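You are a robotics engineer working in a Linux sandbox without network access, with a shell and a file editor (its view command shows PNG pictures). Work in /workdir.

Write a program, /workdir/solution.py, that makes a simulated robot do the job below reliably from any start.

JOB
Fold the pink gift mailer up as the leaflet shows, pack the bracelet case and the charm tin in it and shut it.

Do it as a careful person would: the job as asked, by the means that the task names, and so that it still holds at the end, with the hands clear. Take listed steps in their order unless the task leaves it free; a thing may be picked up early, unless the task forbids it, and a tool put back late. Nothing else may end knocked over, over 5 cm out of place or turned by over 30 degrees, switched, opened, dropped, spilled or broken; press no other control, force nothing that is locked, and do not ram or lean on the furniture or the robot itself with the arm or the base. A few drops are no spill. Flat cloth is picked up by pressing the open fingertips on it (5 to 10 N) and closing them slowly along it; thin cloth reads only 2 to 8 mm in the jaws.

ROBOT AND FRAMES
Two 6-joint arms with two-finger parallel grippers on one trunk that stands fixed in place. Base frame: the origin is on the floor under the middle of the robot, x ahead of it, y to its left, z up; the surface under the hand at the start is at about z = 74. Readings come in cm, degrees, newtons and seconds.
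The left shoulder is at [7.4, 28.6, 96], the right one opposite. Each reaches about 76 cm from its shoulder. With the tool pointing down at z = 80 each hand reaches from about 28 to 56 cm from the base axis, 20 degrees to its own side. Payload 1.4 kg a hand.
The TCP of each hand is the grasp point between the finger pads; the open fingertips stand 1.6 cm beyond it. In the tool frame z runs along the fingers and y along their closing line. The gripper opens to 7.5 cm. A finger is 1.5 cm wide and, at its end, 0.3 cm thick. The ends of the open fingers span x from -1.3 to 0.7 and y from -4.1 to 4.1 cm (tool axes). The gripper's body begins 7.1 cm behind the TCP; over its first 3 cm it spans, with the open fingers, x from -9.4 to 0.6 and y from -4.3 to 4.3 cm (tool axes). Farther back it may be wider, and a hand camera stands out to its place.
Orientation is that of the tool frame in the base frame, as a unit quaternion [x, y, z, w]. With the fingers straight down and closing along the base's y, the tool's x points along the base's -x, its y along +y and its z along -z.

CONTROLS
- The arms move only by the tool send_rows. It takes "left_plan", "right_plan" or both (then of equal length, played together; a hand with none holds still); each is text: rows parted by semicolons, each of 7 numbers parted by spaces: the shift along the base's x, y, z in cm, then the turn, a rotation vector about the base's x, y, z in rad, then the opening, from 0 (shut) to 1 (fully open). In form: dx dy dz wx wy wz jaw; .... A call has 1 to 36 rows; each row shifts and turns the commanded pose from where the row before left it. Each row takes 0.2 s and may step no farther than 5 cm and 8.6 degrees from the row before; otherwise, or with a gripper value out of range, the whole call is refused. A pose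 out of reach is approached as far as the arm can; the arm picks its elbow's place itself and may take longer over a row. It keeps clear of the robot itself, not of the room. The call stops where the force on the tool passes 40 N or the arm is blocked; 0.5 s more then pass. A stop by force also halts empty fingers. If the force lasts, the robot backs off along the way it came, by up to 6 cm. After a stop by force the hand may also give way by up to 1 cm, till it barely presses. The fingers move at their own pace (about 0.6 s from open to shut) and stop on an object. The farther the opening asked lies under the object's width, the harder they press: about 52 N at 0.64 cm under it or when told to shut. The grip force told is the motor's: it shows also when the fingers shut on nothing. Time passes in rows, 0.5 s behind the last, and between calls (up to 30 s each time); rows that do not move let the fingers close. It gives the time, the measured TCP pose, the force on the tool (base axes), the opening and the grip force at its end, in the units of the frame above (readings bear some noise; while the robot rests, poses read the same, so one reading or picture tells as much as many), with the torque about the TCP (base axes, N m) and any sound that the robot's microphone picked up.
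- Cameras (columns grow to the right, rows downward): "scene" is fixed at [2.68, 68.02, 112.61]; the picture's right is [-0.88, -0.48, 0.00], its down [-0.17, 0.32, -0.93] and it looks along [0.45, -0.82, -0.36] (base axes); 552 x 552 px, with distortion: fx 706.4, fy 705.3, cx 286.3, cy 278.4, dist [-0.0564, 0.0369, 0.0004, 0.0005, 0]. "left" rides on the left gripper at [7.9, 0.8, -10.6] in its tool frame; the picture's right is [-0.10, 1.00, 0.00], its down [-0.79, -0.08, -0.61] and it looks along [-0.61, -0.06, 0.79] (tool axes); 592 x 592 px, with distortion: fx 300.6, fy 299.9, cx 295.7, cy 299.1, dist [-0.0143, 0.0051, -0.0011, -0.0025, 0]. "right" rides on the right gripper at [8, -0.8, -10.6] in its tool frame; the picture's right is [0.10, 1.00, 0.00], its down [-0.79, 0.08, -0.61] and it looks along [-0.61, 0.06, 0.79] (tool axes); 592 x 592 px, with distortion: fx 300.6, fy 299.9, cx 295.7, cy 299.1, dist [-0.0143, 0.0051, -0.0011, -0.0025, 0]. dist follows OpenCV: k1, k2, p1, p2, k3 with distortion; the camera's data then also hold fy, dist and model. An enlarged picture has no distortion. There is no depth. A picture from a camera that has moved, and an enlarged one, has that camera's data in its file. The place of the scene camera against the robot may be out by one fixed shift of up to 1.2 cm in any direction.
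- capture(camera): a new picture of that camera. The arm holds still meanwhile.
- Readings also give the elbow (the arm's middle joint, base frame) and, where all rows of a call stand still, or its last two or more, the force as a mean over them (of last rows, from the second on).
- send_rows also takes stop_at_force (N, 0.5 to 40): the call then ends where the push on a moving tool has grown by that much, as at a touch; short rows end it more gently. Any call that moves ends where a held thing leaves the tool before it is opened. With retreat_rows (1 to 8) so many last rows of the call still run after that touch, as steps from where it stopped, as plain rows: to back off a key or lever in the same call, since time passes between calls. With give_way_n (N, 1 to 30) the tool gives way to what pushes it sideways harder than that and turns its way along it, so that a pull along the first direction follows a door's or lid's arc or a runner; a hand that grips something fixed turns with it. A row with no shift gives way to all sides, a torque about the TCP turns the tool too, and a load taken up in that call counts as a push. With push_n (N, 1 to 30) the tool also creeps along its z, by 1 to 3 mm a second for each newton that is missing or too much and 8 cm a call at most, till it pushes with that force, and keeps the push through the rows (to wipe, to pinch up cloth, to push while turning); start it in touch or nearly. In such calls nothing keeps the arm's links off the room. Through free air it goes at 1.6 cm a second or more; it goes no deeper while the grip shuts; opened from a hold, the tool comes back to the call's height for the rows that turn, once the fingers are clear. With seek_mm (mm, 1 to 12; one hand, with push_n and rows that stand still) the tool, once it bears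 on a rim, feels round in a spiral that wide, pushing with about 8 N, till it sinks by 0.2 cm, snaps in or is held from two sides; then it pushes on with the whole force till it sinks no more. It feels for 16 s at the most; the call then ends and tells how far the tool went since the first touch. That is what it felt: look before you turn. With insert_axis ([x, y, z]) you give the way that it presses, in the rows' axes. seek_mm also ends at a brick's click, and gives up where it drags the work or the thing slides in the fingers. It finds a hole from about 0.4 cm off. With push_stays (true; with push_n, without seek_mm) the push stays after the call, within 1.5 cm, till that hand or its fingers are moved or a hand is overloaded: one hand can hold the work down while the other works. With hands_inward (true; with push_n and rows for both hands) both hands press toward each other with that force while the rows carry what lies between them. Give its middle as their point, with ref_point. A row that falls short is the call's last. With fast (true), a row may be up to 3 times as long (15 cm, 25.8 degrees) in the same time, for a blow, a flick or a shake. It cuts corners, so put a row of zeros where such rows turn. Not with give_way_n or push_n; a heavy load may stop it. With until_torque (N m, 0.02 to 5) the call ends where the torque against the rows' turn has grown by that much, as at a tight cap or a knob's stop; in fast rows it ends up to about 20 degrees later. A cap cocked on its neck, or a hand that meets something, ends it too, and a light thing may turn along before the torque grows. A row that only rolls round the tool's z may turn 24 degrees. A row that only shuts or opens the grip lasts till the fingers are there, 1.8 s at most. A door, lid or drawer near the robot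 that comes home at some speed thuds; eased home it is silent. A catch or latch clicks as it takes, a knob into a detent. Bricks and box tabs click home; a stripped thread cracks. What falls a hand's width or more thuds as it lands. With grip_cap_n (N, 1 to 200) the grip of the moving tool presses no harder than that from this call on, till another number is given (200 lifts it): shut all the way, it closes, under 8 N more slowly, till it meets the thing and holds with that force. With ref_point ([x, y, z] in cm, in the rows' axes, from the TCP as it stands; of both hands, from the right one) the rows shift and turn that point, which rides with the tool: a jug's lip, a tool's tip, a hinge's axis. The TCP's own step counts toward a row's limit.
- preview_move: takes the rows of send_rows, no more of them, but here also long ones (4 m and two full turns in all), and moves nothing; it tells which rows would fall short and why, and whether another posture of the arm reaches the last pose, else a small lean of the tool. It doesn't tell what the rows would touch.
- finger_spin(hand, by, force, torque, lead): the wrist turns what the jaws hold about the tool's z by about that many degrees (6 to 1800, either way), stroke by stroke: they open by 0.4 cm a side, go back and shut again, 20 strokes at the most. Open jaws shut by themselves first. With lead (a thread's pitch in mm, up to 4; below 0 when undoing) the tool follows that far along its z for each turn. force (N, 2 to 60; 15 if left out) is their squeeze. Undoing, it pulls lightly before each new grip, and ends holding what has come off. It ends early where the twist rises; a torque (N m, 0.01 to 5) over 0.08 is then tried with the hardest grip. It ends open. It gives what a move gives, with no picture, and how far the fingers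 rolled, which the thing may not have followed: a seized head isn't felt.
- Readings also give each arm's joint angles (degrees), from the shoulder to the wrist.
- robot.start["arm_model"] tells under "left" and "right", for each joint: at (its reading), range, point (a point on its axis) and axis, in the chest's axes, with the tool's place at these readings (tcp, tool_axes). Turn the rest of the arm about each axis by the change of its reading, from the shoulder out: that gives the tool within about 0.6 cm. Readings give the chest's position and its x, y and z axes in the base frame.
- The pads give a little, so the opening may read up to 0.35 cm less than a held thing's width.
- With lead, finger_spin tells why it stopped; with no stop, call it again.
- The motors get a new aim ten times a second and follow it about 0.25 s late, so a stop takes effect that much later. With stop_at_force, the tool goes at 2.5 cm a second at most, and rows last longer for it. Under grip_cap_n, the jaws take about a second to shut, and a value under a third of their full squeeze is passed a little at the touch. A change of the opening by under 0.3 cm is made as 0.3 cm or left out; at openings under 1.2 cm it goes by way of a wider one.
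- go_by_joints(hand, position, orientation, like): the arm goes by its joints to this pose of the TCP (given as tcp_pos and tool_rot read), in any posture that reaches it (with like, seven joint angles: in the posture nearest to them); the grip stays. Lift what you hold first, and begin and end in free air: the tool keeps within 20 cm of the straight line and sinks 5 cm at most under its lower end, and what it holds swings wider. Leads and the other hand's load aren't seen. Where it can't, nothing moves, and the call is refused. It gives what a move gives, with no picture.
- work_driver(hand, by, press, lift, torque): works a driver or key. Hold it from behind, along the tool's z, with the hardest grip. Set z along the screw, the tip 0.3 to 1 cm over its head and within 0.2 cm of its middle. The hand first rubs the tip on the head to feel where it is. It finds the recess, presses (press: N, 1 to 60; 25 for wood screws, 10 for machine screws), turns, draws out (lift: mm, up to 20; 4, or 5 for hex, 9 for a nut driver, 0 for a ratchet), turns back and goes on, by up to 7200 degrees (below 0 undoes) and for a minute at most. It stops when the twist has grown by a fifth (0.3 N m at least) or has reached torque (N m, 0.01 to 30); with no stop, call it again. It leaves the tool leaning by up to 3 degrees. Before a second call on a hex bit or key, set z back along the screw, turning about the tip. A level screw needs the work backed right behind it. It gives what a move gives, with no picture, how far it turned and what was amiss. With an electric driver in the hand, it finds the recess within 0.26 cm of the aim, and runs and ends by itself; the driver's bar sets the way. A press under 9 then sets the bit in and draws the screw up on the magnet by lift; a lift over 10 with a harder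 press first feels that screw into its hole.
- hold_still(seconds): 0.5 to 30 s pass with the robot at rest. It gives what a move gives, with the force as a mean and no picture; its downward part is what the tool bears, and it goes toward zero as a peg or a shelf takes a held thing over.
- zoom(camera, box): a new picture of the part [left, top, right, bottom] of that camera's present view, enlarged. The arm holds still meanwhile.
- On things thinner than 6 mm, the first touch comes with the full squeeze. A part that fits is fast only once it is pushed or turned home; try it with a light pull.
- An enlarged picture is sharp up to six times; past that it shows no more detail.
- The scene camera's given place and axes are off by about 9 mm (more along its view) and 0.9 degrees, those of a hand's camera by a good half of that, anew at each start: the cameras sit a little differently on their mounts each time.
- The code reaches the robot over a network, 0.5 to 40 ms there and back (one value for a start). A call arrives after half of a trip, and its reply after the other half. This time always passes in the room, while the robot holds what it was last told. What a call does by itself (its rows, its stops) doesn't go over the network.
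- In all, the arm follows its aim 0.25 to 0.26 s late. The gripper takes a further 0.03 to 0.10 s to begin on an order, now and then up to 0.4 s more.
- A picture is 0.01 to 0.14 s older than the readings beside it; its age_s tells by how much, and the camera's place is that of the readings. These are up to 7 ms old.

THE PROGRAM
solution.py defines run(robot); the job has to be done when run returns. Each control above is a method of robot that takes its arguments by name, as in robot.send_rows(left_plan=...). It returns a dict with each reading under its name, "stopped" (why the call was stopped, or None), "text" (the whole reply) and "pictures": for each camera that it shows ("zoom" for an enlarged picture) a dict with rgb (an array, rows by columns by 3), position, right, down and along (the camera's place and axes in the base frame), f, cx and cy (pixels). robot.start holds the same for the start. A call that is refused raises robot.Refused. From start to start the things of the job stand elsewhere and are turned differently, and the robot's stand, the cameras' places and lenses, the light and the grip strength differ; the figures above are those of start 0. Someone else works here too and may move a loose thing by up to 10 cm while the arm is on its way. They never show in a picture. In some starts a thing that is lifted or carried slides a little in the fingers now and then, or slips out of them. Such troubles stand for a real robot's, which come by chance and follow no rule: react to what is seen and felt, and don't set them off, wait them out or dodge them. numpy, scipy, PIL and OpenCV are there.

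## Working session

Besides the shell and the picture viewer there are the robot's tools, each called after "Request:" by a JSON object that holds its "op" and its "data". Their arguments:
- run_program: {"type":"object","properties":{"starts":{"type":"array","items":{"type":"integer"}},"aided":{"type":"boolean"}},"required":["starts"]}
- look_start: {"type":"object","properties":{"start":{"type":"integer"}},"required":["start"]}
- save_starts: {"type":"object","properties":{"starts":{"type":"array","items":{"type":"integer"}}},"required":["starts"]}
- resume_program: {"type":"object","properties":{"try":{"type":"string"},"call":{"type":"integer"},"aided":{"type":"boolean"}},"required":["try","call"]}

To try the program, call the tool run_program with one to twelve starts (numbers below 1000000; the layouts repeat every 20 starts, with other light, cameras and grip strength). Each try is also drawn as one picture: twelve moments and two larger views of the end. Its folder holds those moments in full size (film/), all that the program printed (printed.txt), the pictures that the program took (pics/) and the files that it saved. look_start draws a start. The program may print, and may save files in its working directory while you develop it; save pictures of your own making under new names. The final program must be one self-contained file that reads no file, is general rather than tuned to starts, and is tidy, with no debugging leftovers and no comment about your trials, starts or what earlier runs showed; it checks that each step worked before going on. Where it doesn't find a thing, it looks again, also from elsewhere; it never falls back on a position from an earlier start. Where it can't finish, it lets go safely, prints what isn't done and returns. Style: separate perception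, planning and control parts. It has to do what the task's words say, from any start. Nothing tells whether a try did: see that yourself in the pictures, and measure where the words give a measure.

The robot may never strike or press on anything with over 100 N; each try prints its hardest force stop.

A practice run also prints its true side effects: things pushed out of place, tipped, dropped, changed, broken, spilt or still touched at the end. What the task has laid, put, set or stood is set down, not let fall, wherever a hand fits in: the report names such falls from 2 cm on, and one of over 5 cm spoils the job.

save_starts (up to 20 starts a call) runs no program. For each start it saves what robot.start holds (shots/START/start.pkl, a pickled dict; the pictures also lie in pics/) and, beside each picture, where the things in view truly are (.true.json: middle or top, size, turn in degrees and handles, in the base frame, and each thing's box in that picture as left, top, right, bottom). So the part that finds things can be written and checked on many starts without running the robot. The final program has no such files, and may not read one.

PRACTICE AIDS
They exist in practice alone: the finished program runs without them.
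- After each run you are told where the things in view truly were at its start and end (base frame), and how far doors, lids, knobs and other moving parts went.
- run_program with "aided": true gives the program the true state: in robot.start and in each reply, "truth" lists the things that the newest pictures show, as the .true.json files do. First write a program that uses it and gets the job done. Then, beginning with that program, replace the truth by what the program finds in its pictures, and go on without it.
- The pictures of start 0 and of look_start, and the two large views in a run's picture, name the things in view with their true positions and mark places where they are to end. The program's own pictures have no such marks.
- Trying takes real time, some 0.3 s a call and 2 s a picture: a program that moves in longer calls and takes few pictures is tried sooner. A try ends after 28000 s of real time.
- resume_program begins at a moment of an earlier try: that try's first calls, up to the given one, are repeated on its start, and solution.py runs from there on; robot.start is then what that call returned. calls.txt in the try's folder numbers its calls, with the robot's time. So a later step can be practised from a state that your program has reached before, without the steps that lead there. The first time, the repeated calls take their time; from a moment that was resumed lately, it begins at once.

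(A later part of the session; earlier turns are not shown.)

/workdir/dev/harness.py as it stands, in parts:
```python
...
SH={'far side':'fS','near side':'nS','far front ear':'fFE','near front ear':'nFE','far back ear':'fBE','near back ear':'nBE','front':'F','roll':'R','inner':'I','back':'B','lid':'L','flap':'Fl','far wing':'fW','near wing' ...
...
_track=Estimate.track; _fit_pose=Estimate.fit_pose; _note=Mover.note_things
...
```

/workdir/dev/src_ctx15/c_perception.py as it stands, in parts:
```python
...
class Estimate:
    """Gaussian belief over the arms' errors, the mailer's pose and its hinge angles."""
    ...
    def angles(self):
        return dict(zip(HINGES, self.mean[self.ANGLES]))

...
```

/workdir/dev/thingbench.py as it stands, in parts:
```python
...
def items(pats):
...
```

```bash
cd /workdir; cat src/c_perception.py
```

```text
# =============================================================================
# Perception
# =============================================================================

class Picture:
    """A hand camera's picture with its lens and the arm's readings."""

    def __init__(self, data, hand, joints, tool, opening):
        self.rgb = data["rgb"]
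        self.hand, self.joints, self.tool, self.opening = hand, joints, tool, opening
        self.focal = vec(data["f"], data.get("fy", data["f"]))
        self.centre = vec(data["cx"], data["cy"])
        self.dist = np.array(data.get("dist", np.zeros(5)), float)
        self.pose = frame(square_up(np.array([data["right"], data["down"], data["along"]]).T),
                          data["position"])
        self.size = vec(self.rgb.shape[1], self.rgb.shape[0])

    def project(self, pose, points):
        local = carry(invert(pose), points)
        flat = local[..., :2] / np.maximum(local[..., 2:], 0.5)
        x, y = np.clip(flat[..., 0], -2, 2), np.clip(flat[..., 1], -2, 2)
        k1, k2, p1, p2, k3 = self.dist
        r = x * x + y * y
        gain = 1 + r * (k1 + r * (k2 + r * k3))
        bent = np.stack([x * gain + 2 * p1 * x * y + p2 * (r + 2 * x * x),
                         y * gain + p1 * (r + 2 * y * y) + 2 * p2 * x * y], -1)
        return np.where(local[..., 2:] > 0.5, bent * self.focal + self.centre, -1e4)

    def on_plane(self, pose, pixels, height):
        """Where the rays through pixels meet a level plane."""
        lens = np.array([[self.focal[0], 0, self.centre[0]], [0, self.focal[1], self.centre[1]], [0, 0, 1]])
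        flat = cv2.undistortPoints(np.array(pixels, float).reshape(-1, 1, 2), lens, self.dist)[:, 0]
        rays = np.c_[flat, np.ones(len(flat))] @ pose[:3, :3].T
        return pose[:3, 3] + rays * ((height - pose[2, 3]) / np.minimum(rays[:, 2:], -1e-3))

    def inside(self, pixels, border=0):
        return ((pixels >= border) & (pixels <= self.size - 1 - border)).all(-1)

    @cached_property
    def contrast(self):
        return Contrast(self)

    def gripper_mask(self):
        """True where the hand's own fingers and body may hide the view."""
        mask, mount = np.zeros(self.rgb.shape[:2], np.uint8), invert(self.tool) @ self.pose
        for s in (1, -1):
            hull = self.project(mount, FINGER_HULL * (1, s, 1) + (0, s * self.opening / 2, 0))
            cv2.fillConvexPoly(mask, cv2.convexHull(hull.astype(np.int32)), 1)
        mask[int(0.7 * len(mask)):] = 1
        return cv2.dilate(mask, np.ones((15, 15))) > 0

    def top_view(self, pose, image, grid, fill=0.0):
        """An image of this picture's size, read off at a grid of places."""
        pixels = self.project(pose, grid).astype(np.float32)
        return cv2.remap(image.astype(np.float32), pixels[..., 0], pixels[..., 1], cv2.INTER_LINEAR,
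                         borderValue=(fill,) * 4)


def sample(image, pixels):
    return map_coordinates(image, [pixels[..., 1], pixels[..., 0]], order=1, mode="nearest")


def level_grid(centre, half, cell, height):
    """Places on a level rectangle; rows go along x and columns along y."""
    steps = [middle + cell * np.arange(-count, count + 1) for middle, count in zip(centre, np.round(half * np.ones(2) / cell))]
    x, y = np.meshgrid(*steps, indexing="ij")
    return np.dstack([x, y, np.full(x.shape, height)])


def channels(rgb, blur=1.0):
    return cv2.split(cv2.GaussianBlur(rgb.astype(np.float32), (0, 0), blur))


def card_or_wood(rgb):
    """1 where a picture shows pink, -1 where it shows wood colours, 0 elsewhere."""
    r, g, b = channels(rgb)
    pink = (r - g > 0.08 * r + 8) & (b - g > -0.03 * r)
    wood = (r - b > 0.15 * r + 8) & (g - b > 0.07 * r + 2)
    return pink.astype(np.float32) - wood


FINGER_HULL = np.array([(0.75, -0.1, 1.7), (-0.5, -0.1, 1.7), (0.75, 0.4, 1.7), (-0.5, 0.4, 1.7),
                        (0.8, 3.4, -7.1), (0.8, -0.1, -7.1), (-9.4, 3.4, -7.1), (-9.4, -0.1, -7.1)])
FINGER_MARK = vec(0.6, 0.1, 1.37)


def find_fingertip(picture, near):
    """The pixel of the dark fingertip that reaches up to about this pixel."""
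    scale = picture.focal[0] / 300
    corner = np.maximum(near - scale * vec(36, 32), 0).astype(int)
    end = (near + scale * vec(36, 48)).astype(int)
    grey = picture.rgb[corner[1]:end[1], corner[0]:end[0]].max(2).astype(np.float32)
    grey = cv2.GaussianBlur(grey, (0, 0), 0.4 * scale)
    dark, light = np.percentile(grey[-int(10 * scale):], 15), np.percentile(grey[:int(14 * scale)], 30)
    count, labels, stats, _ = cv2.connectedComponentsWithStats((grey < (dark + light) / 2).astype(np.uint8))
    rooted = [i for i in range(1, count) if stats[i, 1] + stats[i, 3] == len(grey) and stats[i, 1] > 0]
    if not rooted or light - dark < 35:
        return None
    rows, columns = np.nonzero(labels == max(rooted, key=lambda i: stats[i, 4]))
    top = rows < rows.min() + 5 * scale
    if np.ptp(columns[top]) > 14 * scale:
        return None
    return corner + vec(columns[top].mean(), rows[top].mean())


# ---- How the mailer looks ------------------------------------------------------

NAMES = list(PANELS)
MAP_CELL, MAP_CORNER = 0.05, vec(-19, -37)


def draw_panel_map():
    """The flat blank as a raster of panel numbers, -1 beside it."""
    raster = np.zeros((1240, 760), np.uint8)
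    for number, panel in enumerate(PANELS.values()):
        rings = [np.round((ring - MAP_CORNER) / MAP_CELL).astype(np.int32) for ring in [panel.outline] + panel.holes]
        cv2.fillPoly(raster, rings, number + 1)
    return raster.astype(int) - 1


PANEL_MAP = draw_panel_map()


def panel_at(points):
    cells = np.clip(np.round((points[..., :2] - MAP_CORNER) / MAP_CELL), 0, vec(*PANEL_MAP.shape[::-1]) - 1).astype(int)
    return PANEL_MAP[cells[..., 1], cells[..., 0]]


def surface_points(frames, spacing):
    """Points all over the panels."""
    spots = level_grid((0, -6), 30, spacing, 0.0).reshape(-1, 3)
    number = panel_at(spots)
    return np.vstack([carry(frames[name], spots[number == k]) for k, name in enumerate(NAMES)])


def edge_samples(spacing=0.4):
    """Points along each panel's outline: panel, neighbouring panel, place and outward normal."""
    found = []
    for number, panel in enumerate(PANELS.values()):
        for ring in [panel.outline] + panel.holes:
            for a, b in zip(ring, np.roll(ring, -1, 0)):
                along = unit(vec(*(b - a), 0))
                for s in np.arange(0.3, np.linalg.norm(b - a) - 0.25, spacing):
                    found.append((number, vec(*a, 0) + along * s, np.cross(along, EZ)))
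    numbers, points, normals = map(np.array, zip(*found))
    return numbers, panel_at(points + 0.08 * normals), points, normals


EDGE_PANEL, EDGE_NEIGHBOUR, EDGE_POINT, EDGE_NORMAL = edge_samples()
RIDES_ON = {hinge: np.array([hinge in hinge_chain(name) for name in NAMES]) for hinge in HINGES}


def first_hit(frames, eye, points):
    """How far beyond each point the ray from the eye first meets card (below zero: before it)."""
    rays, nearest = unit(points - eye), np.full(len(points), np.inf)
    for number, name in enumerate(NAMES):
        start, local = carry(invert(frames[name]), eye), rays @ frames[name][:3, :3]
        for face in (CARD / 2, -CARD / 2):
            way = (face - start[2]) / np.where(np.abs(local[:, 2]) < 1e-6, 1e-6, local[:, 2])
            met = (way > 0) & (panel_at(start + way[:, None] * local) == number)
            nearest[met] = np.minimum(nearest, way)[met]
    return nearest - np.linalg.norm(points - eye, axis=1)


class Outline:
    """The edges of the mailer that a camera sees: against the table (open) or against more card."""

    def __init__(self, picture, camera, frames, wanted=None):
        chosen = np.ones(len(EDGE_PANEL), bool) if wanted is None else wanted[EDGE_PANEL]
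        poses = np.array([frames[name] for name in NAMES])
        panel, neighbour = EDGE_PANEL[chosen], EDGE_NEIGHBOUR[chosen]
        rotation, eye = poses[panel, :3, :3], camera[:3, 3]
        points = np.einsum("nij,nj->ni", rotation, EDGE_POINT[chosen]) + poses[panel, :3, 3]
        out, face = np.einsum("nij,nj->ni", rotation, EDGE_NORMAL[chosen]), rotation[:, :, 2]
        across = unit(np.cross(np.cross(face, out), points - eye))
        across *= np.sign((across * out).sum(1))[:, None]
        points = points + CARD / 2 * face * np.sign((across * face).sum(1))[:, None]
        behind = first_hit(frames, eye, points + 0.25 * across)
        folded = (face * poses[neighbour, :3, 2]).sum(1) < 0.8
        pixels = picture.project(camera, points)
        keep = (((neighbour < 0) | folded) & (behind > np.where(neighbour < 0, -0.1, 0.8))
                & (first_hit(frames, eye, points - 0.05 * across) > -0.7)
                & (points[:, 2] > TABLE - 0.1) & picture.inside(pixels, 4))
        along = unit(picture.project(camera, points + 0.05 * np.cross(face, out)) - pixels)
        normals = along[:, ::-1] * (1, -1)
        normals *= np.sign(((picture.project(camera, points + 0.05 * across) - pixels) * normals).sum(1))[:, None]
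        self.panel, self.points, self.open = panel[keep], points[keep], np.isinf(behind[keep])
        self.pixels, self.normals = pixels[keep], normals[keep]


class Contrast:
    """Measures how strongly a picture changes across edges."""

    def __init__(self, picture):
        r, g, b = channels(picture.rgb, 0.7)
        self.pink, self.shade = r + b - 2 * g, 100 * np.log(r + 2 * g + b + 60)
        self.pink_in_any_light = 600 * np.clip(self.pink / (r + g + b + 30), 0, 0.18)
        self.colour = card_or_wood(picture.rgb)
        foreign = cv2.morphologyEx((self.colour == 0).astype(np.uint8), cv2.MORPH_OPEN, np.ones((6, 6)))
        self.hidden = (picture.gripper_mask() | (cv2.dilate(foreign, np.ones((7, 7))) > 0)).astype(np.float32)

    def across(self, outline, reach):
        """For each edge point: offsets along its normal, and the contrast at each."""
        steps = np.arange(-reach - 0.5, reach + 0.6, 0.5)
        places = outline.pixels[:, None] + steps[None, :, None] * outline.normals[:, None]
        pink, shade = sample(self.pink_in_any_light if reach > 4 else self.pink, places), sample(self.shade, places)
        contrast = np.where(outline.open[:, None], pink[:, :-2] - pink[:, 2:], 2.5 * np.abs(shade[:, :-2] - shade[:, 2:]))
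        return steps[1:-1], contrast * (sample(self.hidden, places[:, 1:-1]) < 0.5)

    def nearest(self, outline, reach):
        """For each edge point: the offset of the strongest edge within reach, and whether there is one."""
        steps, contrast = self.across(outline, reach)
        best = np.clip(contrast.argmax(1), 1, len(steps) - 2)
        a, b, c = (contrast[np.arange(len(best)), best + k] for k in (-1, 0, 1))
        offset = steps[best] + 0.5 * np.clip(0.5 * (a - c) / (a - 2 * b + c - 1e-6), -1, 1)
        return offset, (b > 12) & (b >= np.maximum(a, c)) & (np.minimum(a, c) > 0)


def search_mailer(views, angles, centre, reach, yaws, cell=0.5):
    """The place and yaw at which the mailer best covers the pink in (picture, camera) views."""
    spots = level_grid((0, -6), 30, 1.5, 0.0).reshape(-1, 3)
    card = surface_points(panel_frames(np.eye(4), angles), 1.5)
    distance = np.linalg.norm(spots[:, None, :2] - card[None, :, :2], axis=2).min(1)
    points = np.vstack([card, spots[(distance > 1.4) & (distance < 4)]])
    signs = np.where(np.arange(len(points)) < len(card), 1, -1)
    levels, size, margin = np.round(points[:, 2] / 1.5) * 1.5, 2 * round(reach / cell) + 1, 42
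    colours = [card_or_wood(picture.rgb) * ~picture.gripper_mask() for picture, _ in views]
    maps = {level: sum(picture.top_view(camera, colour, level_grid(centre, reach + margin, cell, TABLE + level))
                       for (picture, camera), colour in zip(views, colours)) for level in set(levels)}
    best = (-np.inf,)
    for yaw in yaws:
        cells = np.round((points @ turn(EZ, yaw).T + margin) / cell).astype(int)
        score = sum(sign * maps[level][i:i + size, k:k + size] for sign, level, (i, k, _) in zip(signs, levels, cells))
        i, k = np.unravel_index(score.argmax(), score.shape)
        best = max(best, (score[i, k], centre[0] + cell * (i - size // 2), centre[1] + cell * (k - size // 2), yaw))
    return best[1:]


# ---- The table and the loose things ----------------------------------------------

class Room:
    """How far the table is free: from its near edge to the stands behind."""

    CELL = 0.25
    STAND_HEIGHT = 26.5
    STAND_SLANT = (0, 18, STAND_HEIGHT), (0, 4.3, 3)

    def __init__(self, views, card, things):
        """Takes views of the table, points on the blank, and the place and radius of each loose thing."""
        self.grid = level_grid((48, 0), (44, 68), self.CELL, TABLE)
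        self.x, self.y = self.grid[:, 0, 0], self.grid[0, :, 1]
        self.middle = card[:, 0].mean()
        covered = np.zeros(self.grid.shape[:2], np.uint8)
        for (x, y), radius in [(point[:2], 1.2) for point in card] + [(place, radius + 2.5) for place, radius in things]:
            cv2.circle(covered, (int((y - self.y[0]) / self.CELL), int((x - self.x[0]) / self.CELL)), int(radius / self.CELL), 1, -1)
        self.free = covered > 0
        shown = [picture.top_view(camera, ~picture.gripper_mask(), self.grid) > 0.99 for picture, camera in views]
        self.seen = np.any(shown, 0)
        self.see_table(views)
        self.edge = self.find_edge(views, shown)

    def see_table(self, views):
        """Notes where views show bare table; a stand begins where none shows for a long way on, and to the sides of that."""
        for picture, camera in views:
            r, _, b = channels(picture.rgb)
            wood, warmth = (card_or_wood(picture.rgb) < 0) & ~picture.gripper_mask(), np.log((r + 10) / (b + 10))
            if wood.any():
                wood &= (warmth > 0.6 * np.median(warmth[wood])) & (r > 0.6 * np.median(r[wood]))
                bare = picture.top_view(camera, wood, self.grid) > 0.5
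                self.free |= cv2.morphologyEx(bare.astype(np.uint8), cv2.MORPH_OPEN, np.ones((5, 5))) > 0
        free_on, seen_on = (cv2.blur(cells.astype(np.float32), (1, int(15 / self.CELL)), anchor=(0, 0), borderType=cv2.BORDER_CONSTANT)
                            for cells in (self.free, self.seen))
        begins = self.seen & (free_on < 0.01) & (seen_on > 0.3) & (self.x > self.middle)[:, None]
        begins &= grey_dilation(grey_opening(begins, (1, int(8 / self.CELL))), int(5 / self.CELL))
        runs = np.cumsum(np.c_[np.ones(len(self.x), int), self.free]).reshape(len(self.x), -1)[:, 1:]
        taken = np.isin(runs, runs[begins]) & ~self.free
        fronts = np.where(taken.any(0), self.x[taken.argmax(0)], self.x[-1])
        self.stands = grey_opening(fronts, int(9 / self.CELL))

    def find_edge(self, views, shown):
        """The farthest long straight line between the robot and the blank's middle."""
        lines, count = 0, np.sum(shown, 0) * (np.abs(self.y) < 44)
< truncated lines 284-331 >
...7
    RIM = np.array([(x, s * 2.7, 0, 0, s, 0) for x in np.arange(-3.5, 3.6, 0.5) for s in (1, -1)]
                   + [(s * 4.2, y, 0, s, 0, 0) for y in np.arange(-2, 2.1, 0.5) for s in (1, -1)])

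    def sightings(self, picture, camera):
        r, g, b = channels(picture.rgb, 0.8)
        red, hidden = (r - g) / (r + 10) * (b - g > -0.06 * r), picture.gripper_mask().astype(np.float32)
        marks = cv2.morphologyEx(np.log(g + 20), cv2.MORPH_TOPHAT, np.ones((17, 17))) * (cv2.blur(red, (13, 13)) > 0.13)
        for pixels in [c for level in (0.2, 0.35, 0.55) for gap in (3, 7) for c in clusters(marks > level, gap, 25)]:
            writing = picture.on_plane(camera, pixels, TABLE + self.height)[:, :2].astype(np.float32)
            place, size, yaw = cv2.minAreaRect(writing)
            if abs(max(size) - self.WRITING) > 1.0 or min(size) > 1.7:
                continue
            yaw = wrap(yaw + 90 * (size[1] > size[0]), 180)
            top = frame(turn(EZ, yaw), (*place, TABLE + self.height))
            inner, outer = (picture.project(camera, carry(top, self.RIM[:, :3] + out * self.RIM[:, 3:])) for out in (-0.6, 0.7))
            stands_out = (sample(red, outer) < 0.1) | (np.abs(np.log((sample(b, outer) + 10) / (sample(b, inner) + 10))) > 0.12)
            shown = picture.inside(outer) & (sample(hidden, outer) < 0.5)
            good = (sample(red, inner) > 0.2) * (0.4 + 0.6 * stands_out)
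            if sample(b - g, pixels).mean() < np.median(sample(b - g, inner)):
                yield np.where(shown, good, 0.6).mean() - 0.05 * abs(max(size) - self.WRITING), vec(*place), yaw


class Tin(Thing):
    """A round tin that is known by its green lid."""

    LID = (0.9, 1.7)

    def shadow(self, place, eye):
        """The lid's outline as seen from an eye, on the plane through its middle."""
        middle, flat = TABLE + np.mean(self.LID), self.corners(place, 0)
        rings = [eye[:2] + (flat - eye[:2]) * (eye[2] - middle) / (eye[2] - TABLE - z) for z in self.LID]
        return cv2.convexHull(np.vstack(rings).astype(np.float32))

    def sightings(self, picture, camera):
        r, g, _ = channels(picture.rgb, 0.8)
        ground = ((card_or_wood(picture.rgb) != 0) | picture.gripper_mask()).astype(np.float32)
        for level in (0.0, 0.06, 0.15, 0.3):
            green = cv2.morphologyEx((g - r > level * (g + 10)).astype(np.uint8), cv2.MORPH_CLOSE, np.ones((3, 3)))
            green = cv2.morphologyEx(green, cv2.MORPH_OPEN, np.ones((5, 5)))
            for contour in [c[:, 0] for c in cv2.findContours(green, cv2.RETR_EXTERNAL, cv2.CHAIN_APPROX_NONE)[0] if len(c) >= 50]:
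                blob = picture.on_plane(camera, contour, TABLE + np.mean(self.LID))[:, :2].astype(np.float32)
                hull = cv2.convexHull(blob)
                place, size, _ = cv2.minAreaRect(hull)
                if not 1.4 * self.radius < max(size) < 3 * self.radius:
                    continue
                shadow = self.shadow(place, camera[:3, 3])
                shared = cv2.intersectConvexConvex(hull, shadow)[0] * cv2.contourArea(blob) / cv2.contourArea(hull)
                alone = sample(ground, 1.45 * contour - 0.45 * contour.mean(0)).mean()
                yield shared / (cv2.contourArea(hull) + cv2.contourArea(shadow) - shared) * min(alone / 0.7, 1), vec(*place), 0.0


CASE = Case("bracelet case", "right", [(4.2, 2.7), (-4.2, 2.7), (-4.2, -2.7), (4.2, -2.7)], 1.8)
TIN = Tin("charm tin", "left", [(2.5 * cos(a), 2.5 * sin(a)) for a in range(0, 360, 15)], 1.7)
THINGS = (CASE, TIN)


# ---- The belief ----------------------------------------------------------------

WIDE_TO_FINE = (40, 40, 30, 20, 12, 8, 5, 4, 3, 3)      # how far edges are sought, pixels


class Estimate:
    """Gaussian belief over the arms' errors, the mailer's pose and its hinge angles."""

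    ARM_SPREAD = np.r_[[0.5, 0.7, 1.0, 2.5, 2.5, 2.5],      # joint offsets
                       [0.0, 0.04, 0.06, 0.35, 0.35, 0.3],   # sag per N m
                       [0.9, 0.9, 0.5, 0.6, 0.6, 0.5],       # place of the shoulder
                       [0.45, 0.45, 0.45, 0.4, 0.4, 0.4]]    # place of the camera
    ARM_MEAN = np.r_[np.zeros(6), [0.0, 0.04, 0.03, 0.6, 0.8, 0.3], np.zeros(12)]
    ARM = {"left": slice(0, 24), "right": slice(24, 48)}
    POSE, ANGLES, JITTER = slice(48, 51), slice(51, 65), slice(65, 71)

    def __init__(self, arms):
        self.arms = arms
        self.mean = np.r_[self.ARM_MEAN, self.ARM_MEAN, [40, 0, 0], np.zeros(14 + 6)]
        spread = np.r_[self.ARM_SPREAD, self.ARM_SPREAD, [5, 5, 10], np.full(14, 0.1), np.ones(6)]
        self.cov = np.diag(spread ** 2 + 1e-8)

    # ---- what the belief says

    @property
    def floor(self):
        x, y, yaw = self.mean[self.POSE]
        return frame(turn(EZ, yaw), (x, y, TABLE + CARD / 2))

    @property
    def angles(self):
        return dict(zip(HINGES, self.mean[self.ANGLES]))

    def frames(self):
        return panel_frames(self.floor, self.angles)

    def index(self, hinge):
        return self.ANGLES.start + HINGES.index(hinge)

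    def spread(self, hinge):
        return np.sqrt(self.cov[self.index(hinge), self.index(hinge)])

    def sag(self, hand):
        """How far each link bends beyond its motor, degrees per N m."""
        return np.maximum(self.mean[self.ARM[hand]][6:12], 0)

    def arm_errors(self, hand, joints, errors=None):
        """The joints' offsets and the shoulder's displacement at these joint angles."""
        errors = self.mean[self.ARM[hand]] if errors is None else errors
        arm = self.arms[hand]
        return (errors[:6] + errors[6:12] * arm.gravity(joints),
                small_frame(errors[12:15], errors[15:18], arm.points[0]))

    def correction(self, hand, joints, errors=None):
        """Takes a pose that rides on the hand from where it is read to where it is."""
        offsets, shoulder = self.arm_errors(hand, joints, errors)
        arm = self.arms[hand]
        return shoulder @ arm.chain(joints + offsets)[0] @ invert(arm.chain(joints)[0])

    def camera(self, picture, state=None):
        state = self.mean if state is None else state
        errors, jitter = state[self.ARM[picture.hand]], state[self.JITTER]
        return (self.correction(picture.hand, picture.joints, errors) @ picture.tool
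                @ small_frame(jitter[:3], jitter[3:], vec(-4.3, 0, -12))
                @ self.mounted(picture, errors))

    @staticmethod
    def mounted(picture, errors):
        """The camera's pose in its tool's frame."""
        return invert(picture.tool) @ picture.pose @ small_frame(errors[18:21], errors[21:24])

    # ---- changing it

    def reset(self, index, value, spread):
        self.mean[index] = value
        self.cov[index, :] = self.cov[:, index] = 0
        self.cov[index, index] = spread ** 2

    def expect(self, hinge, angle, spread):
        self.reset(self.index(hinge), angle, spread)

    def loosen(self, shift, yaw):
        """The mailer may have slid by about this much."""
        self.cov[self.POSE, self.POSE] += np.diag(vec(shift, shift, yaw) ** 2)

    def slacken(self, hinge, spread):
        self.cov[self.index(hinge), self.index(hinge)] += spread ** 2

    def place(self, pose, shift, yaw):
        """The mailer lies about here."""
        for index, value, spread in zip(np.r_[self.POSE], pose, (shift, shift, yaw)):
            self.reset(index, value, spread)

    def see_fingertips(self, picture):
        """Ties the camera's mount to the fingertips that it shows."""
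        part = self.ARM[picture.hand]
        marks = np.array([FINGER_MARK * (1, s, 1) + (0, s * picture.opening / 2, 0) for s in (1, -1)])
        found = [find_fingertip(picture, p) for p in picture.project(self.mounted(picture, self.mean[part]), marks)]
        if any(f is None for f in found):
            return False

        def pixels(state):
            return picture.project(self.mounted(picture, state[part]), marks).ravel()

        state = self.mean.copy()
        for _ in range(4):
            slope = np.array([(pixels(state + 1e-3 * e) - pixels(state)) / 1e-3 for e in np.eye(len(state))]).T
            miss = np.ravel(found) - pixels(state) + slope @ (state - self.mean)
            variance = slope @ self.cov @ slope.T + np.eye(4) * (0.4 * picture.focal[0] / 300) ** 2
            gain = self.cov @ slope.T @ np.linalg.inv(variance)
            state = self.mean + gain @ miss
        if miss @ np.linalg.solve(variance, miss) > 25:
            return False
        self.mean, self.cov = state, self.cov - gain @ slope @ self.cov
        return True

    def camera_slopes(self, picture):
        """How the camera shifts and turns (base axes, cm and rad) with each number of the state."""
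        base = self.camera(picture)
        slopes = np.zeros((6, len(self.mean)))
        for i in np.r_[self.ARM[picture.hand], self.JITTER]:
            state = self.mean.copy()
            state[i] += 1e-3
            moved = self.camera(picture, state)
            slopes[:, i] = np.r_[moved[:3, 3] - base[:3, 3], turn_vector(moved[:3, :3] @ base[:3, :3].T)] / 1e-3
        return slopes

    def edge_slopes(self, picture, camera, camera_slopes, frames, outline):
        """How far each edge point moves along its picture normal with each number of the state."""
        points = outline.points
        pull = np.stack([((picture.project(camera, points + 1e-3 * e) - outline.pixels) * outline.normals).sum(1) / 1e-3
                         for e in np.eye(3)], 1)
        slopes = -np.c_[pull, np.cross(points - camera[:3, 3], pull)] @ camera_slopes
        slopes[:, self.POSE] = np.c_[pull[:, :2], np.radians(np.cross(points - frames["floor"][:3, 3], pull)[:, 2])]
        for hinge in HINGES:
            pivot, axis = carry(frames[hinge], PANELS[hinge].pivot), frames[hinge][:3, :3] @ PANELS[hinge].axis
            slopes[:, self.index(hinge)] = RIDES_ON[hinge][outline.panel] * np.radians(np.cross(points - pivot, pull) @ axis)
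        return slopes

    def fit_edges(self, picture, reaches, wanted=None):
        """Draws the belief onto the edges in a picture; returns how many fit, and how many should."""
        for i, spread in zip(np.r_[self.JITTER], [0.04] * 3 + [0.15] * 3):
            self.reset(i, 0.0, spread)
        prior, information = self.mean.copy(), np.linalg.inv(self.cov)
        camera_slopes = self.camera_slopes(picture)
        for reach in reaches:
            camera, frames = self.camera(picture), self.frames()
            outline = Outline(picture, camera, frames, wanted)
            offset, good = picture.contrast.nearest(outline, reach)
            good &= outline.open | (reach <= 4)
            slopes = self.edge_slopes(picture, camera, camera_slopes, frames, outline)
            start, scale = self.mean.copy(), np.where(outline.open, max(reach / 4, 0.7), 1.2)
            for _ in range(4):
                miss = offset - slopes @ (self.mean - start)
                weight = 0.2 * good / (scale ** 2 + miss ** 2)
                self.cov = np.linalg.inv(information + slopes.T @ (slopes * weight[:, None]))
                self.mean = self.mean + self.cov @ (slopes.T @ (weight * miss) - information @ (self.mean - prior))
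        clear = outline.open & (sample(picture.contrast.hidden, outline.pixels) < 0.5)
        return vec((clear & good & (np.abs(miss) < 1.5)).sum(), clear.sum())

    def views(self, pictures):
        state = self.mean.copy()
        state[self.JITTER] = 0
        return [(picture, self.camera(picture, state)) for picture in pictures]

    def fit_pose(self, pictures, wanted=None):
        """Finds the mailer by the wanted panels' edges, near where it was or else farther off."""
        mean, cov = self.mean.copy(), self.cov.copy()
        for afresh in (False, True) if cov[self.POSE, self.POSE].max() < 90 else (True,):
            if afresh:
                x, y, yaw = mean[self.POSE]
                self.place(search_mailer(self.views(pictures), self.angles, (x, y), 24, yaw + np.arange(-45, 46, 3)), 3, 4)
            fitting, visible = sum(self.fit_edges(picture, WIDE_TO_FINE, wanted) for picture in pictures)
            if fitting > max((0.52 if afresh else 0.7) * visible, 30):
                return True
            self.mean, self.cov = mean.copy(), cov.copy()
        return False

    def sweep(self, views, hinge, low, high, wanted):
        """The angle of a hinge at which the wanted panels' edges show best."""
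        def score(angle):
            frames, total = panel_frames(self.floor, {**self.angles, hinge: angle}), 0.0
            for picture, camera in views:
                outline = Outline(picture, camera, frames, wanted)
                clear = sample(picture.contrast.hidden, outline.pixels) < 0.5
                total += (clear * (np.minimum(picture.contrast.across(outline, 1)[1].max(1), 40) - 12)).sum()
            return total

        return max(np.arange(low, high + 1, 2.0), key=score)

    def track(self, pictures, changed):
        """Finds the mailer and its changed hinges, each within a range; says whether the pictures bear that out."""
        def riding(hinges):
            return np.any([np.zeros(len(NAMES), bool)] + [RIDES_ON[hinge] for hinge in hinges], 0)

        unknown = [hinge for hinge in HINGES if hinge in changed]
        before = self.mean.copy(), self.cov.copy()
        found = self.fit_pose(pictures, ~riding(unknown))
        views = self.views(pictures)
        for k, hinge in enumerate(unknown):
            wanted = riding([hinge]) & ~riding(unknown[k + 1:])
            self.expect(hinge, self.sweep(views, hinge, *changed[hinge], wanted), 3)
        if found and unknown:
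            for picture in pictures:
                self.fit_edges(picture, (4, 3, 3), riding(unknown))
        elif not found and not (unknown and self.fit_pose(pictures)):
            self.mean, self.cov = before
            return False
        return True

    def shows(self, pictures, angles):
        """Whether pictures show pink all over the mailer with some hinges at these angles, and none just around it."""
        before = self.mean.copy(), self.cov.copy()
        for hinge, angle in angles.items():
            self.expect(hinge, angle, 1)
        for picture in pictures:
            self.fit_edges(picture, WIDE_TO_FINE)
            pixels = picture.project(self.camera(picture), surface_points(self.frames(), 0.25))
            dots, shown = np.zeros(picture.rgb.shape[:2], np.uint8), ~picture.gripper_mask()
            dots[tuple(pixels[picture.inside(pixels)].round().astype(int).T[::-1])] = 1
            inside, near, around = ((cv2.dilate(dots, np.ones((size, size))) > 0) & shown for size in (3, 15, 37))
            pink = picture.contrast.colour > 0
            if not inside.any() or pink[inside].mean() < 0.75 or pink[around & ~near].mean() > 0.04:
                self.mean, self.cov = before
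                return False
        return True
```

```bash
cd /workdir; cat dev/earstat.py; ls runs | tail -30; python3 dev/earstat.py runs/091_* 2>&1 | cut -c1-220 | head -60
```

```text
import sys,re
for d in sys.argv[1:]:
    try: L=open(d+'/log.txt').read().split('\n')
    except: continue
    for i,l in enumerate(L):
        if l.startswith('STEP'): step=l; first=True
        if 'sweep_ear' in l and first:
            first=False
            m=re.search(r'lag\[(.*?)\] F\[(.*?)\]',l); lag=[float(v) for v in m.group(1).split()]; F=[float(v) for v in m.group(2).split()]
            ch=re.findall(r' ([fn][FB]E)=(-?\d+)',l)
            if abs(lag[0])>0.55 or F[2]>6 or any(int(v)<-3 for n,v in ch): print(d[5:],step.split()[4:7],l[2:150])
085_start152
085_start153
085_start154
085_start155
085_start156
085_start157
085_start159
086_start200
086_start201
086_start202
086_start203
086_start204
086_start205
086_start206
086_start207
086_start208
086_start209
087_start201
088_start201
089_start201
090_start201
091_start201
091_start202
091_start207
091_start210
091_start211
091_start212
091_start213
091_start214
092_start211
091_start201 ['near', 'front', 'ear'] #265 sweep_ear:384  l[-12. 12.3 2.7] lag[-0.6 0.2 0.2] F[1. -1. 2.] | 
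091_start202 ['near', 'front', 'ear'] #330 sweep_ear:384  l[-12.1 12.3 2.8] lag[-0.7 0.2 0.3] F[-0. 0. 3.] | 
091_start211 ['near', 'front', 'ear'] #419 sweep_ear:384  l[-12. 12.6 2.7] lag[-0.6 0.5 0.2] F[0. -1. 2.] | 
091_start211 ['far', 'front', 'ear'] #492 sweep_ear:384  l[12.9 11.9 3.8] lag[1.5 -0.2 1.3] F[3. 3. 16.] | fS=85 fFE=-34
091_start213 ['near', 'front', 'ear'] #359 sweep_ear:384  l[-12. 12.5 2.5] lag[-0.6 0.3 -0. ] F[0. 0. 2.] | 
091_start214 ['near', 'front', 'ear'] #297 sweep_ear:384  l[-12. 12.4 2.7] lag[-0.6 0.2 0.2] F[0. -0. 1.] | 
```

```bash
cd /workdir; awk '/STEP #451/,/STEP #5[0-9][0-9]/' runs/091_start211/log.txt | cut -c1-200 | head -60; grep -E "STEP|LOOK" runs/091_start211/log.txt | cut -c1-200 | head -50
```

```text
STEP #451 fold the far front ear  t=758 [36.9 12.5 -0.3]
  #452 park:129  r[-7.6 -50.5 18.1] lag[-0. 0.1 0.1] F[5. -0. 2.] | 
  #453 come_over:121  l[4.4 4.1 9.1] lag[-0.6 0.6 -0.2] F[-6. 2. 0.] | 
  #454 slide_mailer:140  l[4.5 4.1 2. ] lag[-0.5 0.6 0.1] F[-0. -0. 3.] | 
  #455 slide_mailer:141  l[5.3 3.7 1.9] lag[-0. 0.6 0.1] F[-5. 2. 2.] | 
  #456 slide_mailer:142  l[4.8 4.1 1.4] lag[-0.2 0.6 0.1] F[-0. -1. 3.] | 
  #457 slide_mailer:142  l[4.9 4.1 1.1] lag[-0.1 0.6 0.1] F[-0. -0. 2.] | 
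  #458 slide_mailer:142  l[4.9 4.1 0.9] lag[-0.1 0.6 0.2] F[-0. -0. 2.] | 
  #459 slide_mailer:142  l[4.9 4. 0.6] lag[-0.1 0.5 0.2] F[-1. -0. 3.] | 
  #460 slide_mailer:142  l[4.9 4.1 0.3] lag[-0.1 0.6 0.2] F[-1. 0. 5.] | 
  #461 slide_mailer:142  l[4.8 4.1 0.2] lag[-0.2 0.6 0.4] F[1. 0. 10.] | 
  #462 slide_mailer:142  l[4.8 4.1 0.1] lag[-0.2 0.6 -0.3] F[-3. 1. 14.] | 
  #463 come_over:121  r[6.5 -26.1 9.2] lag[-0. -0.3 -0.1] F[-5. -2. 1.] | 
  #464 slide_mailer:140  r[6.3 -26.1 2.1] lag[-0.2 -0.3 0.2] F[-0. 1. 2.] | 
  #465 slide_mailer:141  r[6.6 -25.8 1.8] lag[-0. -0.3 0. ] F[-6. -2. 1.] | 
  #466 slide_mailer:142  r[6.6 -25.9 1.4] lag[0.1 -0.1 0.1] F[0. 0. 3.] | 
  #467 slide_mailer:142  r[6.6 -25.9 1.1] lag[0.1 -0.1 0.1] F[-3. -2. 2.] | 
  #468 slide_mailer:142  r[6.6 -25.9 0.9] lag[0.1 -0.1 0.2] F[0. -1. 3.] | 
  #469 slide_mailer:142  r[6.6 -25.9 0.6] lag[0.1 -0.1 0.2] F[-1. -1. 3.] | 
  #470 slide_mailer:142  r[6.6 -25.9 0.5] lag[0.1 -0.1 0.4] F[-3. -1. 5.] | 
  #471 slide_mailer:142  r[6.6 -25.9 0.4] lag[0.1 -0.1 0.6] F[-2. -0. 11.] | 
  #472 slide_mailer:142  r[6.5 -25.9 0.4] lag[-0. -0.1 -0.2] F[3. 1. 12.] | 
  #473 slide_mailer:145  l[3.6 2.8 0.2] lag[0.2 1.1 -0.3] F[7. 4. 12.] r[5.5 -27.2 0.4] lag[0.5 0.4 -0.2] F[4. 7. 10.] box 36.7 12.0 74.1 y0 t0 | 
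  #474 slide_mailer:145  l[2.1 0.9 0.2] lag[0.1 0.7 -0.2] F[6. 4. 14.] r[3.7 -28.9 0.3] lag[0.1 0.3 -0.2] F[4. 7. 11.] box 35.4 10.6 74.1 y-1 t0 | 
  #475 slide_mailer:145  l[0.8 -0.7 0.2] lag[0.1 0.6 -0.3] F[6. 5. 12.] r[2.4 -30.3 0.3] lag[0.1 0.3 -0.2] F[3. 6. 12.] box 34.3 9.2 74.1 y-2 t0 | 
  #476 slide_mailer:145  l[-0.5 -2.2 0.2] lag[0.1 0.5 -0.3] F[7. 5. 12.] r[1.2 -31.5 0.3] lag[0.1 0.5 -0.2] F[5. 6. 12.] box 33.3 8.0 74.1 y-2 t0 | nBE=88
  #477 slide_mailer:145  l[-2. -3.8 0.2] lag[-0. 0.4 -0.3] F[7. 3. 10.] r[0.1 -32.9 0.3] lag[0.3 0.6 -0.1] F[4. 7. 13.] box 32.1 6.6 74.1 y-1 t0 | 
  #478 slide_mailer:148  l[-2. -3.7 1.2] lag[-0.1 0.4 -0.1] F[-0. 0. -3.] r[-0.4 -33.4 1.2] lag[-0.2 0.1 -0.1] F[3. 2. -3.] box 31.9 6.2 74.2 y-2 t0 | 
  #479 slide_mailer:148  l[-1.8 -3.9 4.1] lag[0.1 0.3 -0.2] F[-0. 0. -3.] r[0. -33.2 4.3] lag[0.3 0.2 -0. ] F[1. 1. -4.] | 
  #480 rise:116  l[4.3 2.2 9.2] lag[0.4 -0.2 -0.1] F[1. 1. -3.] | 
  #481 rise:116  r[6.3 -26.6 12.2] lag[0.8 0.4 -0.1] F[1. -0. -4.] | 
  #482 park:129  r[-1.5 -43.8 17.9] lag[0.5 0.2 -0.1] F[-1. 1. -2.] | 
  #483 picture_from:197  l[0.3 -3.3 2.8] lag[0.3 -0.3 -0.2] F[1. 1. -3.] | 
  #485 picture_from:197  l[0.8 -3. 3. ] lag[-0.2 -0. 0. ] F[-3. 2. -0.] | 
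LOOK #486 left ok pose[31.2  6.2 -1.2] err[-0.7 -0.   0.8] fFE=-5(+4.2) fBE=-5(+4.6) nFE=89(+6.5) nBE=88(+0.5)
  #487 come_over:121  l[10.6 13.8 9.2] lag[-0.4 0.8 -0. ] F[-3. -1. 1.] | 
  #488 come_over:121  r[9.1 -4.5 9.3] lag[0.1 -0.1 0. ] F[-6. -4. 0.] w4.00 g0 | 
  #489 grip_side:370  r[8.9 -4.6 4.2] lag[-0.1 -0.2 0.2] F[-1. 0. 3.] w4.00 g0 | 
  #490 grip_side:371  r[9. -4.4 4. ] lag[0.1 -0. -0. ] F[-1. -0. 1.] w0.22 g44 | fS=86
  #491 come_over:121  l[11. 13. 9.2] lag[-0.4 0.9 -0. ] F[-7. -2. 0.] | 
  #492 sweep_ear:384  l[12.9 11.9 3.8] lag[1.5 -0.2 1.3] F[3. 3. 16.] | fS=85 fFE=-34
  #493 sweep_ear:385  l[9.4 4.9 3.2] lag[3.3 0.5 0.7] F[3. 3. 4.] box 29.5 5.2 74.2 y2 t1 | fS=82 fFE=-140 nFE=89
  #494 sweep_ear:386  l[9.2 4.8 3.1] lag[4.1 0.8 1.1] F[7. 10. 10.] box 29.5 5.2 74.1 y2 t0 | 
  #495 sweep_ear:386  l[9.1 4.7 2.9] lag[5. 0.9 1.4] F[5. 15. 18.] | 
  #496 sweep_ear:386  l[8.9 4.7 2.8] lag[5.8 1.1 1.6] F[5. 19. 22.] | 
  #498 sweep_ear:388  l[5.1 10.9 2.4] lag[0.1 0.6 -0.1] F[-5. -1. 2.] box 31.4 6.1 74.2 y-1 t0 | fS=86 fFE=-83
  #499 rise:116  l[5.3 11. 9.1] lag[0.3 0.7 -0.2] F[1. -1. -3.] | 
  #500 let_go:141  r[8.9 -4.3 4. ] lag[0. 0.1 0. ] F[1. 1. 1.] w4.02 g0 | 
  #501 rise:116  r[9.3 -3.7 9. ] lag[0.5 0.7 -0.3] F[1. 1. -3.] w4.02 g0 | 
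  #502 rise:116  r[9.2 -3.9 12.1] lag[0.4 0.5 -0.2] F[1. 0. -3.] w4.02 g0 | 
  #503 park:129  r[-1.1 -43.9 18.2] lag[0.3 0.4 0.2] F[5. -1. 1.] w4.02 g0 | 
  #504 picture_from:197  l[0.1 3.7 3. ] lag[0.1 -0.3 -0. ] F[1. -0. -2.] | 
  #506 picture_from:197  l[0.3 4.6 3.1] lag[-0.7 0.6 0.1] F[-4. 3. -2.] | 
LOOK #507 left ok pose[31.2  5.9  0.1] err[-0.3 -0.2  1.1] fS=85(+0.5) fFE=-83(+176.7) fBE=-5(+4.6) nFE=88(+5.5)
STEP #507 fold the far back ear  t=851 [31.2  5.9  0.1]
STEP #0 find the blank  t=0 [40.  0.  0.]
STEP #24 lay out the blank  t=40 [ 32.   -1.9 -12. ]
LOOK #95 left ok pose[30.1  7.2 -1.2] err[-0.7 -0.1 -0.2]
LOOK #124 left ok pose[29.4  6.  -1. ] err[-0.6 -0.1  0. ]
STEP #148 lift the inner wall  t=212 [29.6  6.  -1. ]
LOOK #169 left ok pose[29.7  5.9 -1.3] err[-0.3 -0.2 -0.3] I=9(-5.8)
STEP #169 lift the inner wall  t=259 [29.7  5.9 -1.3]
LOOK #189 left ok pose[29.5  5.8 -2.3] err[-0.5 -0.2 -1.3] I=16(-8.7)
STEP #189 fold the far side  t=301 [29.5  5.8 -2.3]
LOOK #211 left ok pose[29.2  5.8 -1.4] err[-0.9 -0.2 -0.4] I=16(-4.5) fS=14(+3.6)
LOOK #240 left ok pose[27.9  5.2  1.9] err[-0.5 -0.2  0.9] I=16(-2.5) fS=84(+1.4) fFE=-5(+5.4) fBE=-5(+5.3)
STEP #240 fold the near side  t=406 [27.9  5.2  1.9]
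LOOK #280 left ok pose[38.4 10.9 -1.7] err[-0.2 -0.4  0.3] fFE=-5(+5.4) fBE=-5(+5.3)
LOOK #309 left ok pose[40.2 12.  -2.3] err[-0.3 -0.3  0.7] fFE=-5(+5.4) fBE=-5(+5.3)
LOOK #332 left ok pose[40.2 11.9 -2.5] err[-0.2 -0.4  0.5] fFE=-5(+5.3) fBE=-5(+5.2) nS=14(-2.7)
LOOK #363 left ok pose[40.4 11.8 -3.4] err[-0.1 -0.4  0.6] fFE=-5(+5.2) fBE=-5(+5.1) nS=80(+0.4)
STEP #363 fold the near front ear  t=600 [40.4 11.8 -3.4]
LOOK #413 left ok pose[36.1 12.3 -2. ] err[-0.6 -0.2 -0. ] fFE=-5(+5.0) fBE=-5(+4.9)
LOOK #432 left ok pose[36.9 12.4 -1.6] err[-0.  -0.1  0.4] fFE=-5(+4.7) fBE=-5(+4.9) nS=81(-1.1) nFE=90(-1.1)
STEP #432 fold the near back ear  t=711 [36.9 12.4 -1.6]
LOOK #451 right ok pose[36.9 12.5 -0.3] err[-0.4 -0.4 -0.3] fFE=-5(+4.6) fBE=-5(+4.7) nS=81(-0.7) nFE=90(+3.9) nBE=89(-0.3)
STEP #451 fold the far front ear  t=758 [36.9 12.5 -0.3]
LOOK #486 left ok pose[31.2  6.2 -1.2] err[-0.7 -0.   0.8] fFE=-5(+4.2) fBE=-5(+4.6) nFE=89(+6.5) nBE=88(+0.5)
LOOK #507 left ok pose[31.2  5.9  0.1] err[-0.3 -0.2  1.1] fS=85(+0.5) fFE=-83(+176.7) fBE=-5(+4.6) nFE=88(+5.5)
STEP #507 fold the far back ear  t=851 [31.2  5.9  0.1]
LOOK #528 right ok pose[31.2  5.3  0.3] err[-0.3 -0.7 -0.7] fS=85(+1.2) fFE=-83(+182.1) fBE=93(-0.5) nFE=88(+3.8)
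STEP #528 roll the front wall and lock its tabs  t=895 [31.2  5.3  0.3]
LOOK #563 left ok pose[36.4 11.1  0.5] err[-0.3 -0.3  0.5] fFE=-92(+189.2) fBE=92(-0.6) nFE=88(-0.8) nBE=87(+2.0)
LOOK #595 left ok pose[37.4 12.1  1.2] err[-0.4 -0.3  0.2] fFE=-92(+185.1) fBE=92(+1.2) nFE=88(-0.3) nBE=87(+1.6)
LOOK #661 right ok pose[38.1 13.2  1.2] err[ 0.1  0.1 -0.8] R=90(-4.0) I=90(+3.9) fS=86(+2.7) fFE=-83(+173.3) fBE=92(+1.4) nBE=87(-0.2)
STEP #661 fold the near back ear  t=1098 [38.1 13.2  1.2]
LOOK #697 left ok pose[35.7 11.7  0.8] err[-0.4 -0.2  0.8] R=90(-3.9) I=90(+3.8) fFE=-83(+173.1) fBE=92(-1.0) nBE=87(+5.2)
LOOK #718 right ok pose[36.  12.1  0.4] err[-0.2 -0.2 -0.6] fFE=-83(+173.0) nBE=97(-1.4)
STEP #718 fold the far wing  t=1188 [36.  12.1  0.4]
LOOK #755 left ok pose[28.4  6.2 -1.3] err[-0.6 -0.   0.7] fFE=-82(+172.5) fBE=91(+0.7) nBE=96(+5.9)
LOOK #780 right ok pose[28.8  5.8 -2.7] err[-0.3 -0.4 -0.7] fFE=-82(+172.4?) fW=15(+0.4) nBE=96(+3.7)
LOOK #810 right ok pose[29.1  5.8 -2.8] err[ 0.1 -0.5 -0.8] fFE=-82(+172.4?) fW=96(-0.1)
STEP #810 fold the near wing  t=1357 [29.1  5.8 -2.8]
LOOK #849 left ok pose[37.6  6.   1.2] err[-0.2 -0.3  0.2] fFE=-82(+172.3) fBE=91(+0.4) nBE=96(+4.3)
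LOOK #872 right ok pose[37.9  6.2  0.4] err[ 0.1 -0.1 -0.6] fFE=-82(+172.3?) nW=14(-1.5)
LOOK #901 right ok pose[37.8  6.4  0.3] err[-0.  -0.2 -0.7] fFE=-82(+172.2?) nW=98(-0.3)
STEP #901 fold the flap  t=1521 [37.8  6.4  0.3]
LOOK #925 right ok pose[37.7  6.2  1.2] err[-0.1 -0.1  0.2] Fl=14(+3.3) fFE=-82(+172.2?)
LOOK #957 right ok pose[37.3  6.5  1.7] err[-0.4 -0.1  0.7] Fl=65(+1.9) fFE=-82(+172.1?)
STEP #957 pack the bracelet case  t=1634 [37.3  6.5  1.7]
LOOK #980 right ok pose[37.6  6.3  0.1] err[-0.1 -0.3 -0.9] fFE=-82(+171.7)
STEP #982 pack the charm tin  t=1670 [37.6  6.3  0.1]
LOOK #1009 left ok pose[37.8  6.3  0. ] err[ 0.1 -0.3 -1. ] fFE=-82(+171.7)
STEP #1011 shut the lid  t=1712 [37.8  6.3  0. ]
LOOK #1027 right ok pose[37.7  7.1 -0.3] err[ 0.1 -0.1 -0.3] B=-0(+11.9?) L=-1(-2.5?) Fl=66(+1.8) fFE=-80(+169.3)
```

```bash
cd /workdir; ls dev | tr '\n' ' '; echo; for d in runs/*; do n=$(ls $d/look_*.pkl 2>/dev/null | wc -l); [ $n -gt 0 ] && echo -n "$(basename $d):$n "; done; echo; df -h /workdir | tail -1; cat dev/relook.py 2>/dev/null | head -40
```

```text
__pycache__ allmock.sh armerr.py bench.py brief.sh cam0.py clear.py earstat.py feas.py fitbody.py fitclear.py fitclear2.py fitclear3.py fittrunk.py flat0.py geo.py harness.py last.sh layouts.py lg.sh lib0.py liftstats.py lock.sh meas.py mock.py mont.py ortho.py probe_shut.py reach.py regress.py relook.py res.txt roomview.py scan_near.py shutstat.py sol_drive.py sol_res.py solution_safe1.py src_ctx10 src_ctx11 src_ctx12 src_ctx13 src_ctx14 src_ctx15 src_ctx5 src_ctx8 src_ctx9 stiff.py sub.py sum.sh sum2.sh thingbench.py tips0.py 
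050_start14:2 051_start14:1 052_start14:4 053_start14:6 054_start14:11 055_start14:12 057_start14:26 058_start1:26 058_start34:29 059_start1:11 059_start13:31 061_start1:27 061_start13:35 062_start12:35 062_start24:36 062_start3:39 062_start33:29 063_start11:37 063_start12:25 063_start23:21 063_start4:26 064_start17:28 064_start19:22 064_start43:38 064_start7:38 065_start0:29 065_start2:27 065_start27:27 065_start5:25 065_start6:6 065_start8:24 066_start5:1 070_start10:30 070_start15:25 070_start16:26 070_start18:22 070_start21:28 070_start9:29 072_start9:5 073_start9:1 075_start121:26 075_start122:27 075_start123:28 075_start124:25 075_start127:25 075_start128:23 075_start132:29 075_start133:28 077_start140:23 077_start141:23 077_start142:26 077_start145:27 077_start146:25 077_start149:27 077_start150:28 077_start151:28 078_start151:2 079_start142:1 080_start128:1 085_start151:33 085_start152:25 085_start153:27 085_start154:27 085_start155:25 085_start156:27 085_start157:27 085_start159:24 091_start201:24 091_start202:27 091_start207:25 091_start210:39 091_start211:42 091_start212:22 091_start213:28 091_start214:26 
/dev/vda        252G   16G   66G  20% /
"""Re-run saved looks offline: python3 dev/relook.py [-v] files"""
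import sys; sys.path.insert(0,'/workdir/dev')
from harness import *
import harness
def relook(f):
    d=pickle.load(open(f,'rb')); e=Estimate(d['arms']); e.mean,e.cov=d['pre'][0].copy(),d['pre'][1].copy(); t=time.time()
    ok=harness._track(e,d['pictures'],d['changed']); T=d['T']; s='%s %s %.1fs'%(f.split('runs/')[-1],'ok' if ok else 'FAILED',time.time()-t); worst=0 if ok else 99
    if 'pink gift mailer' in T:
        m=T['pink gift mailer']; s+=' err%s'%(e.mean[e.POSE]-np.r_[m['centre'][:2],m['yaw']%360-180]).round(1)
        for h in HINGES:
            if h in T and h in d['fresh']:
                x=e.angles[h]-T[h]['now']; worst=max(worst,abs(x))
                if h in d['changed'] or abs(x)>2.5: s+=' %s=%.0f(%+.1f)'%(SH[h],T[h]['now'],x)
    else: s+=' pose%s '%e.mean[e.POSE].round(1)+' '.join('%s=%.0f'%(SH[h],e.angles[h]) for h in d['changed'])
    return d,e,s,worst
if __name__=='__main__':
    v='-v' in sys.argv; ims=[]; lim=[float(a[2:]) for a in sys.argv if a.startswith('-w')]
    for f in [a for a in sys.argv[1:] if a[0]!='-']:
        d,e,s,w=relook(f)
        if not lim or w>lim[0]: print(s,flush=True)
        if v: ims+=[overlay(e,p)[:400] for p in d['pictures']]
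    if v: sheet(ims,2)
```

```bash
cd /workdir; cat > dev/earlook.py <<'EOF'
import sys; sys.path.insert(0,'/workdir/dev')
from harness import *
import harness
lo=float(sys.argv[1]); n=0
for f in sys.argv[2:]:
    d=pickle.load(open(f,'rb')); ch=dict(d['changed']); ears=[h for h,r in ch.items() if 'ear' in h and r==(0,104)]
    if not ears: continue
    h=ears[0]; ch[h]=(lo,104); e=Estimate(d['arms']); e.mean,e.cov=d['pre'][0].copy(),d['pre'][1].copy(); t=time.time()
    ok=harness._track(e,d['pictures'],ch); T=d['T']; n+=1
    x=e.angles[h]-T[h]['now']
    if abs(x)>4 or not ok or T[h]['now']<60: print(f[5:],ok,SH[h],'%.0f(%+.1f)'%(T[h]['now'],x),'%.1fs'%(time.time()-t),flush=True)
print(n)
EOF
(python3 dev/earlook.py -100 runs/091_*/look_*.pkl runs/085_*/look_*.pkl > /tmp/e1.txt &  python3 dev/earlook.py -100 runs/075_*/look_*.pkl runs/077_*/look_*.pkl > /tmp/e2.txt; wait); cat /tmp/e1.txt /tmp/e2.txt
```

```text
091_start201/look_342.pkl False fBE 90(-90.2) 2.9s
091_start211/look_507.pkl True fFE -83(-0.3) 1.0s
69
075_start121/look_381.pkl True fFE -1(-1.6) 1.7s
077_start145/look_449.pkl True fFE 87(+4.0) 0.8s
72
```

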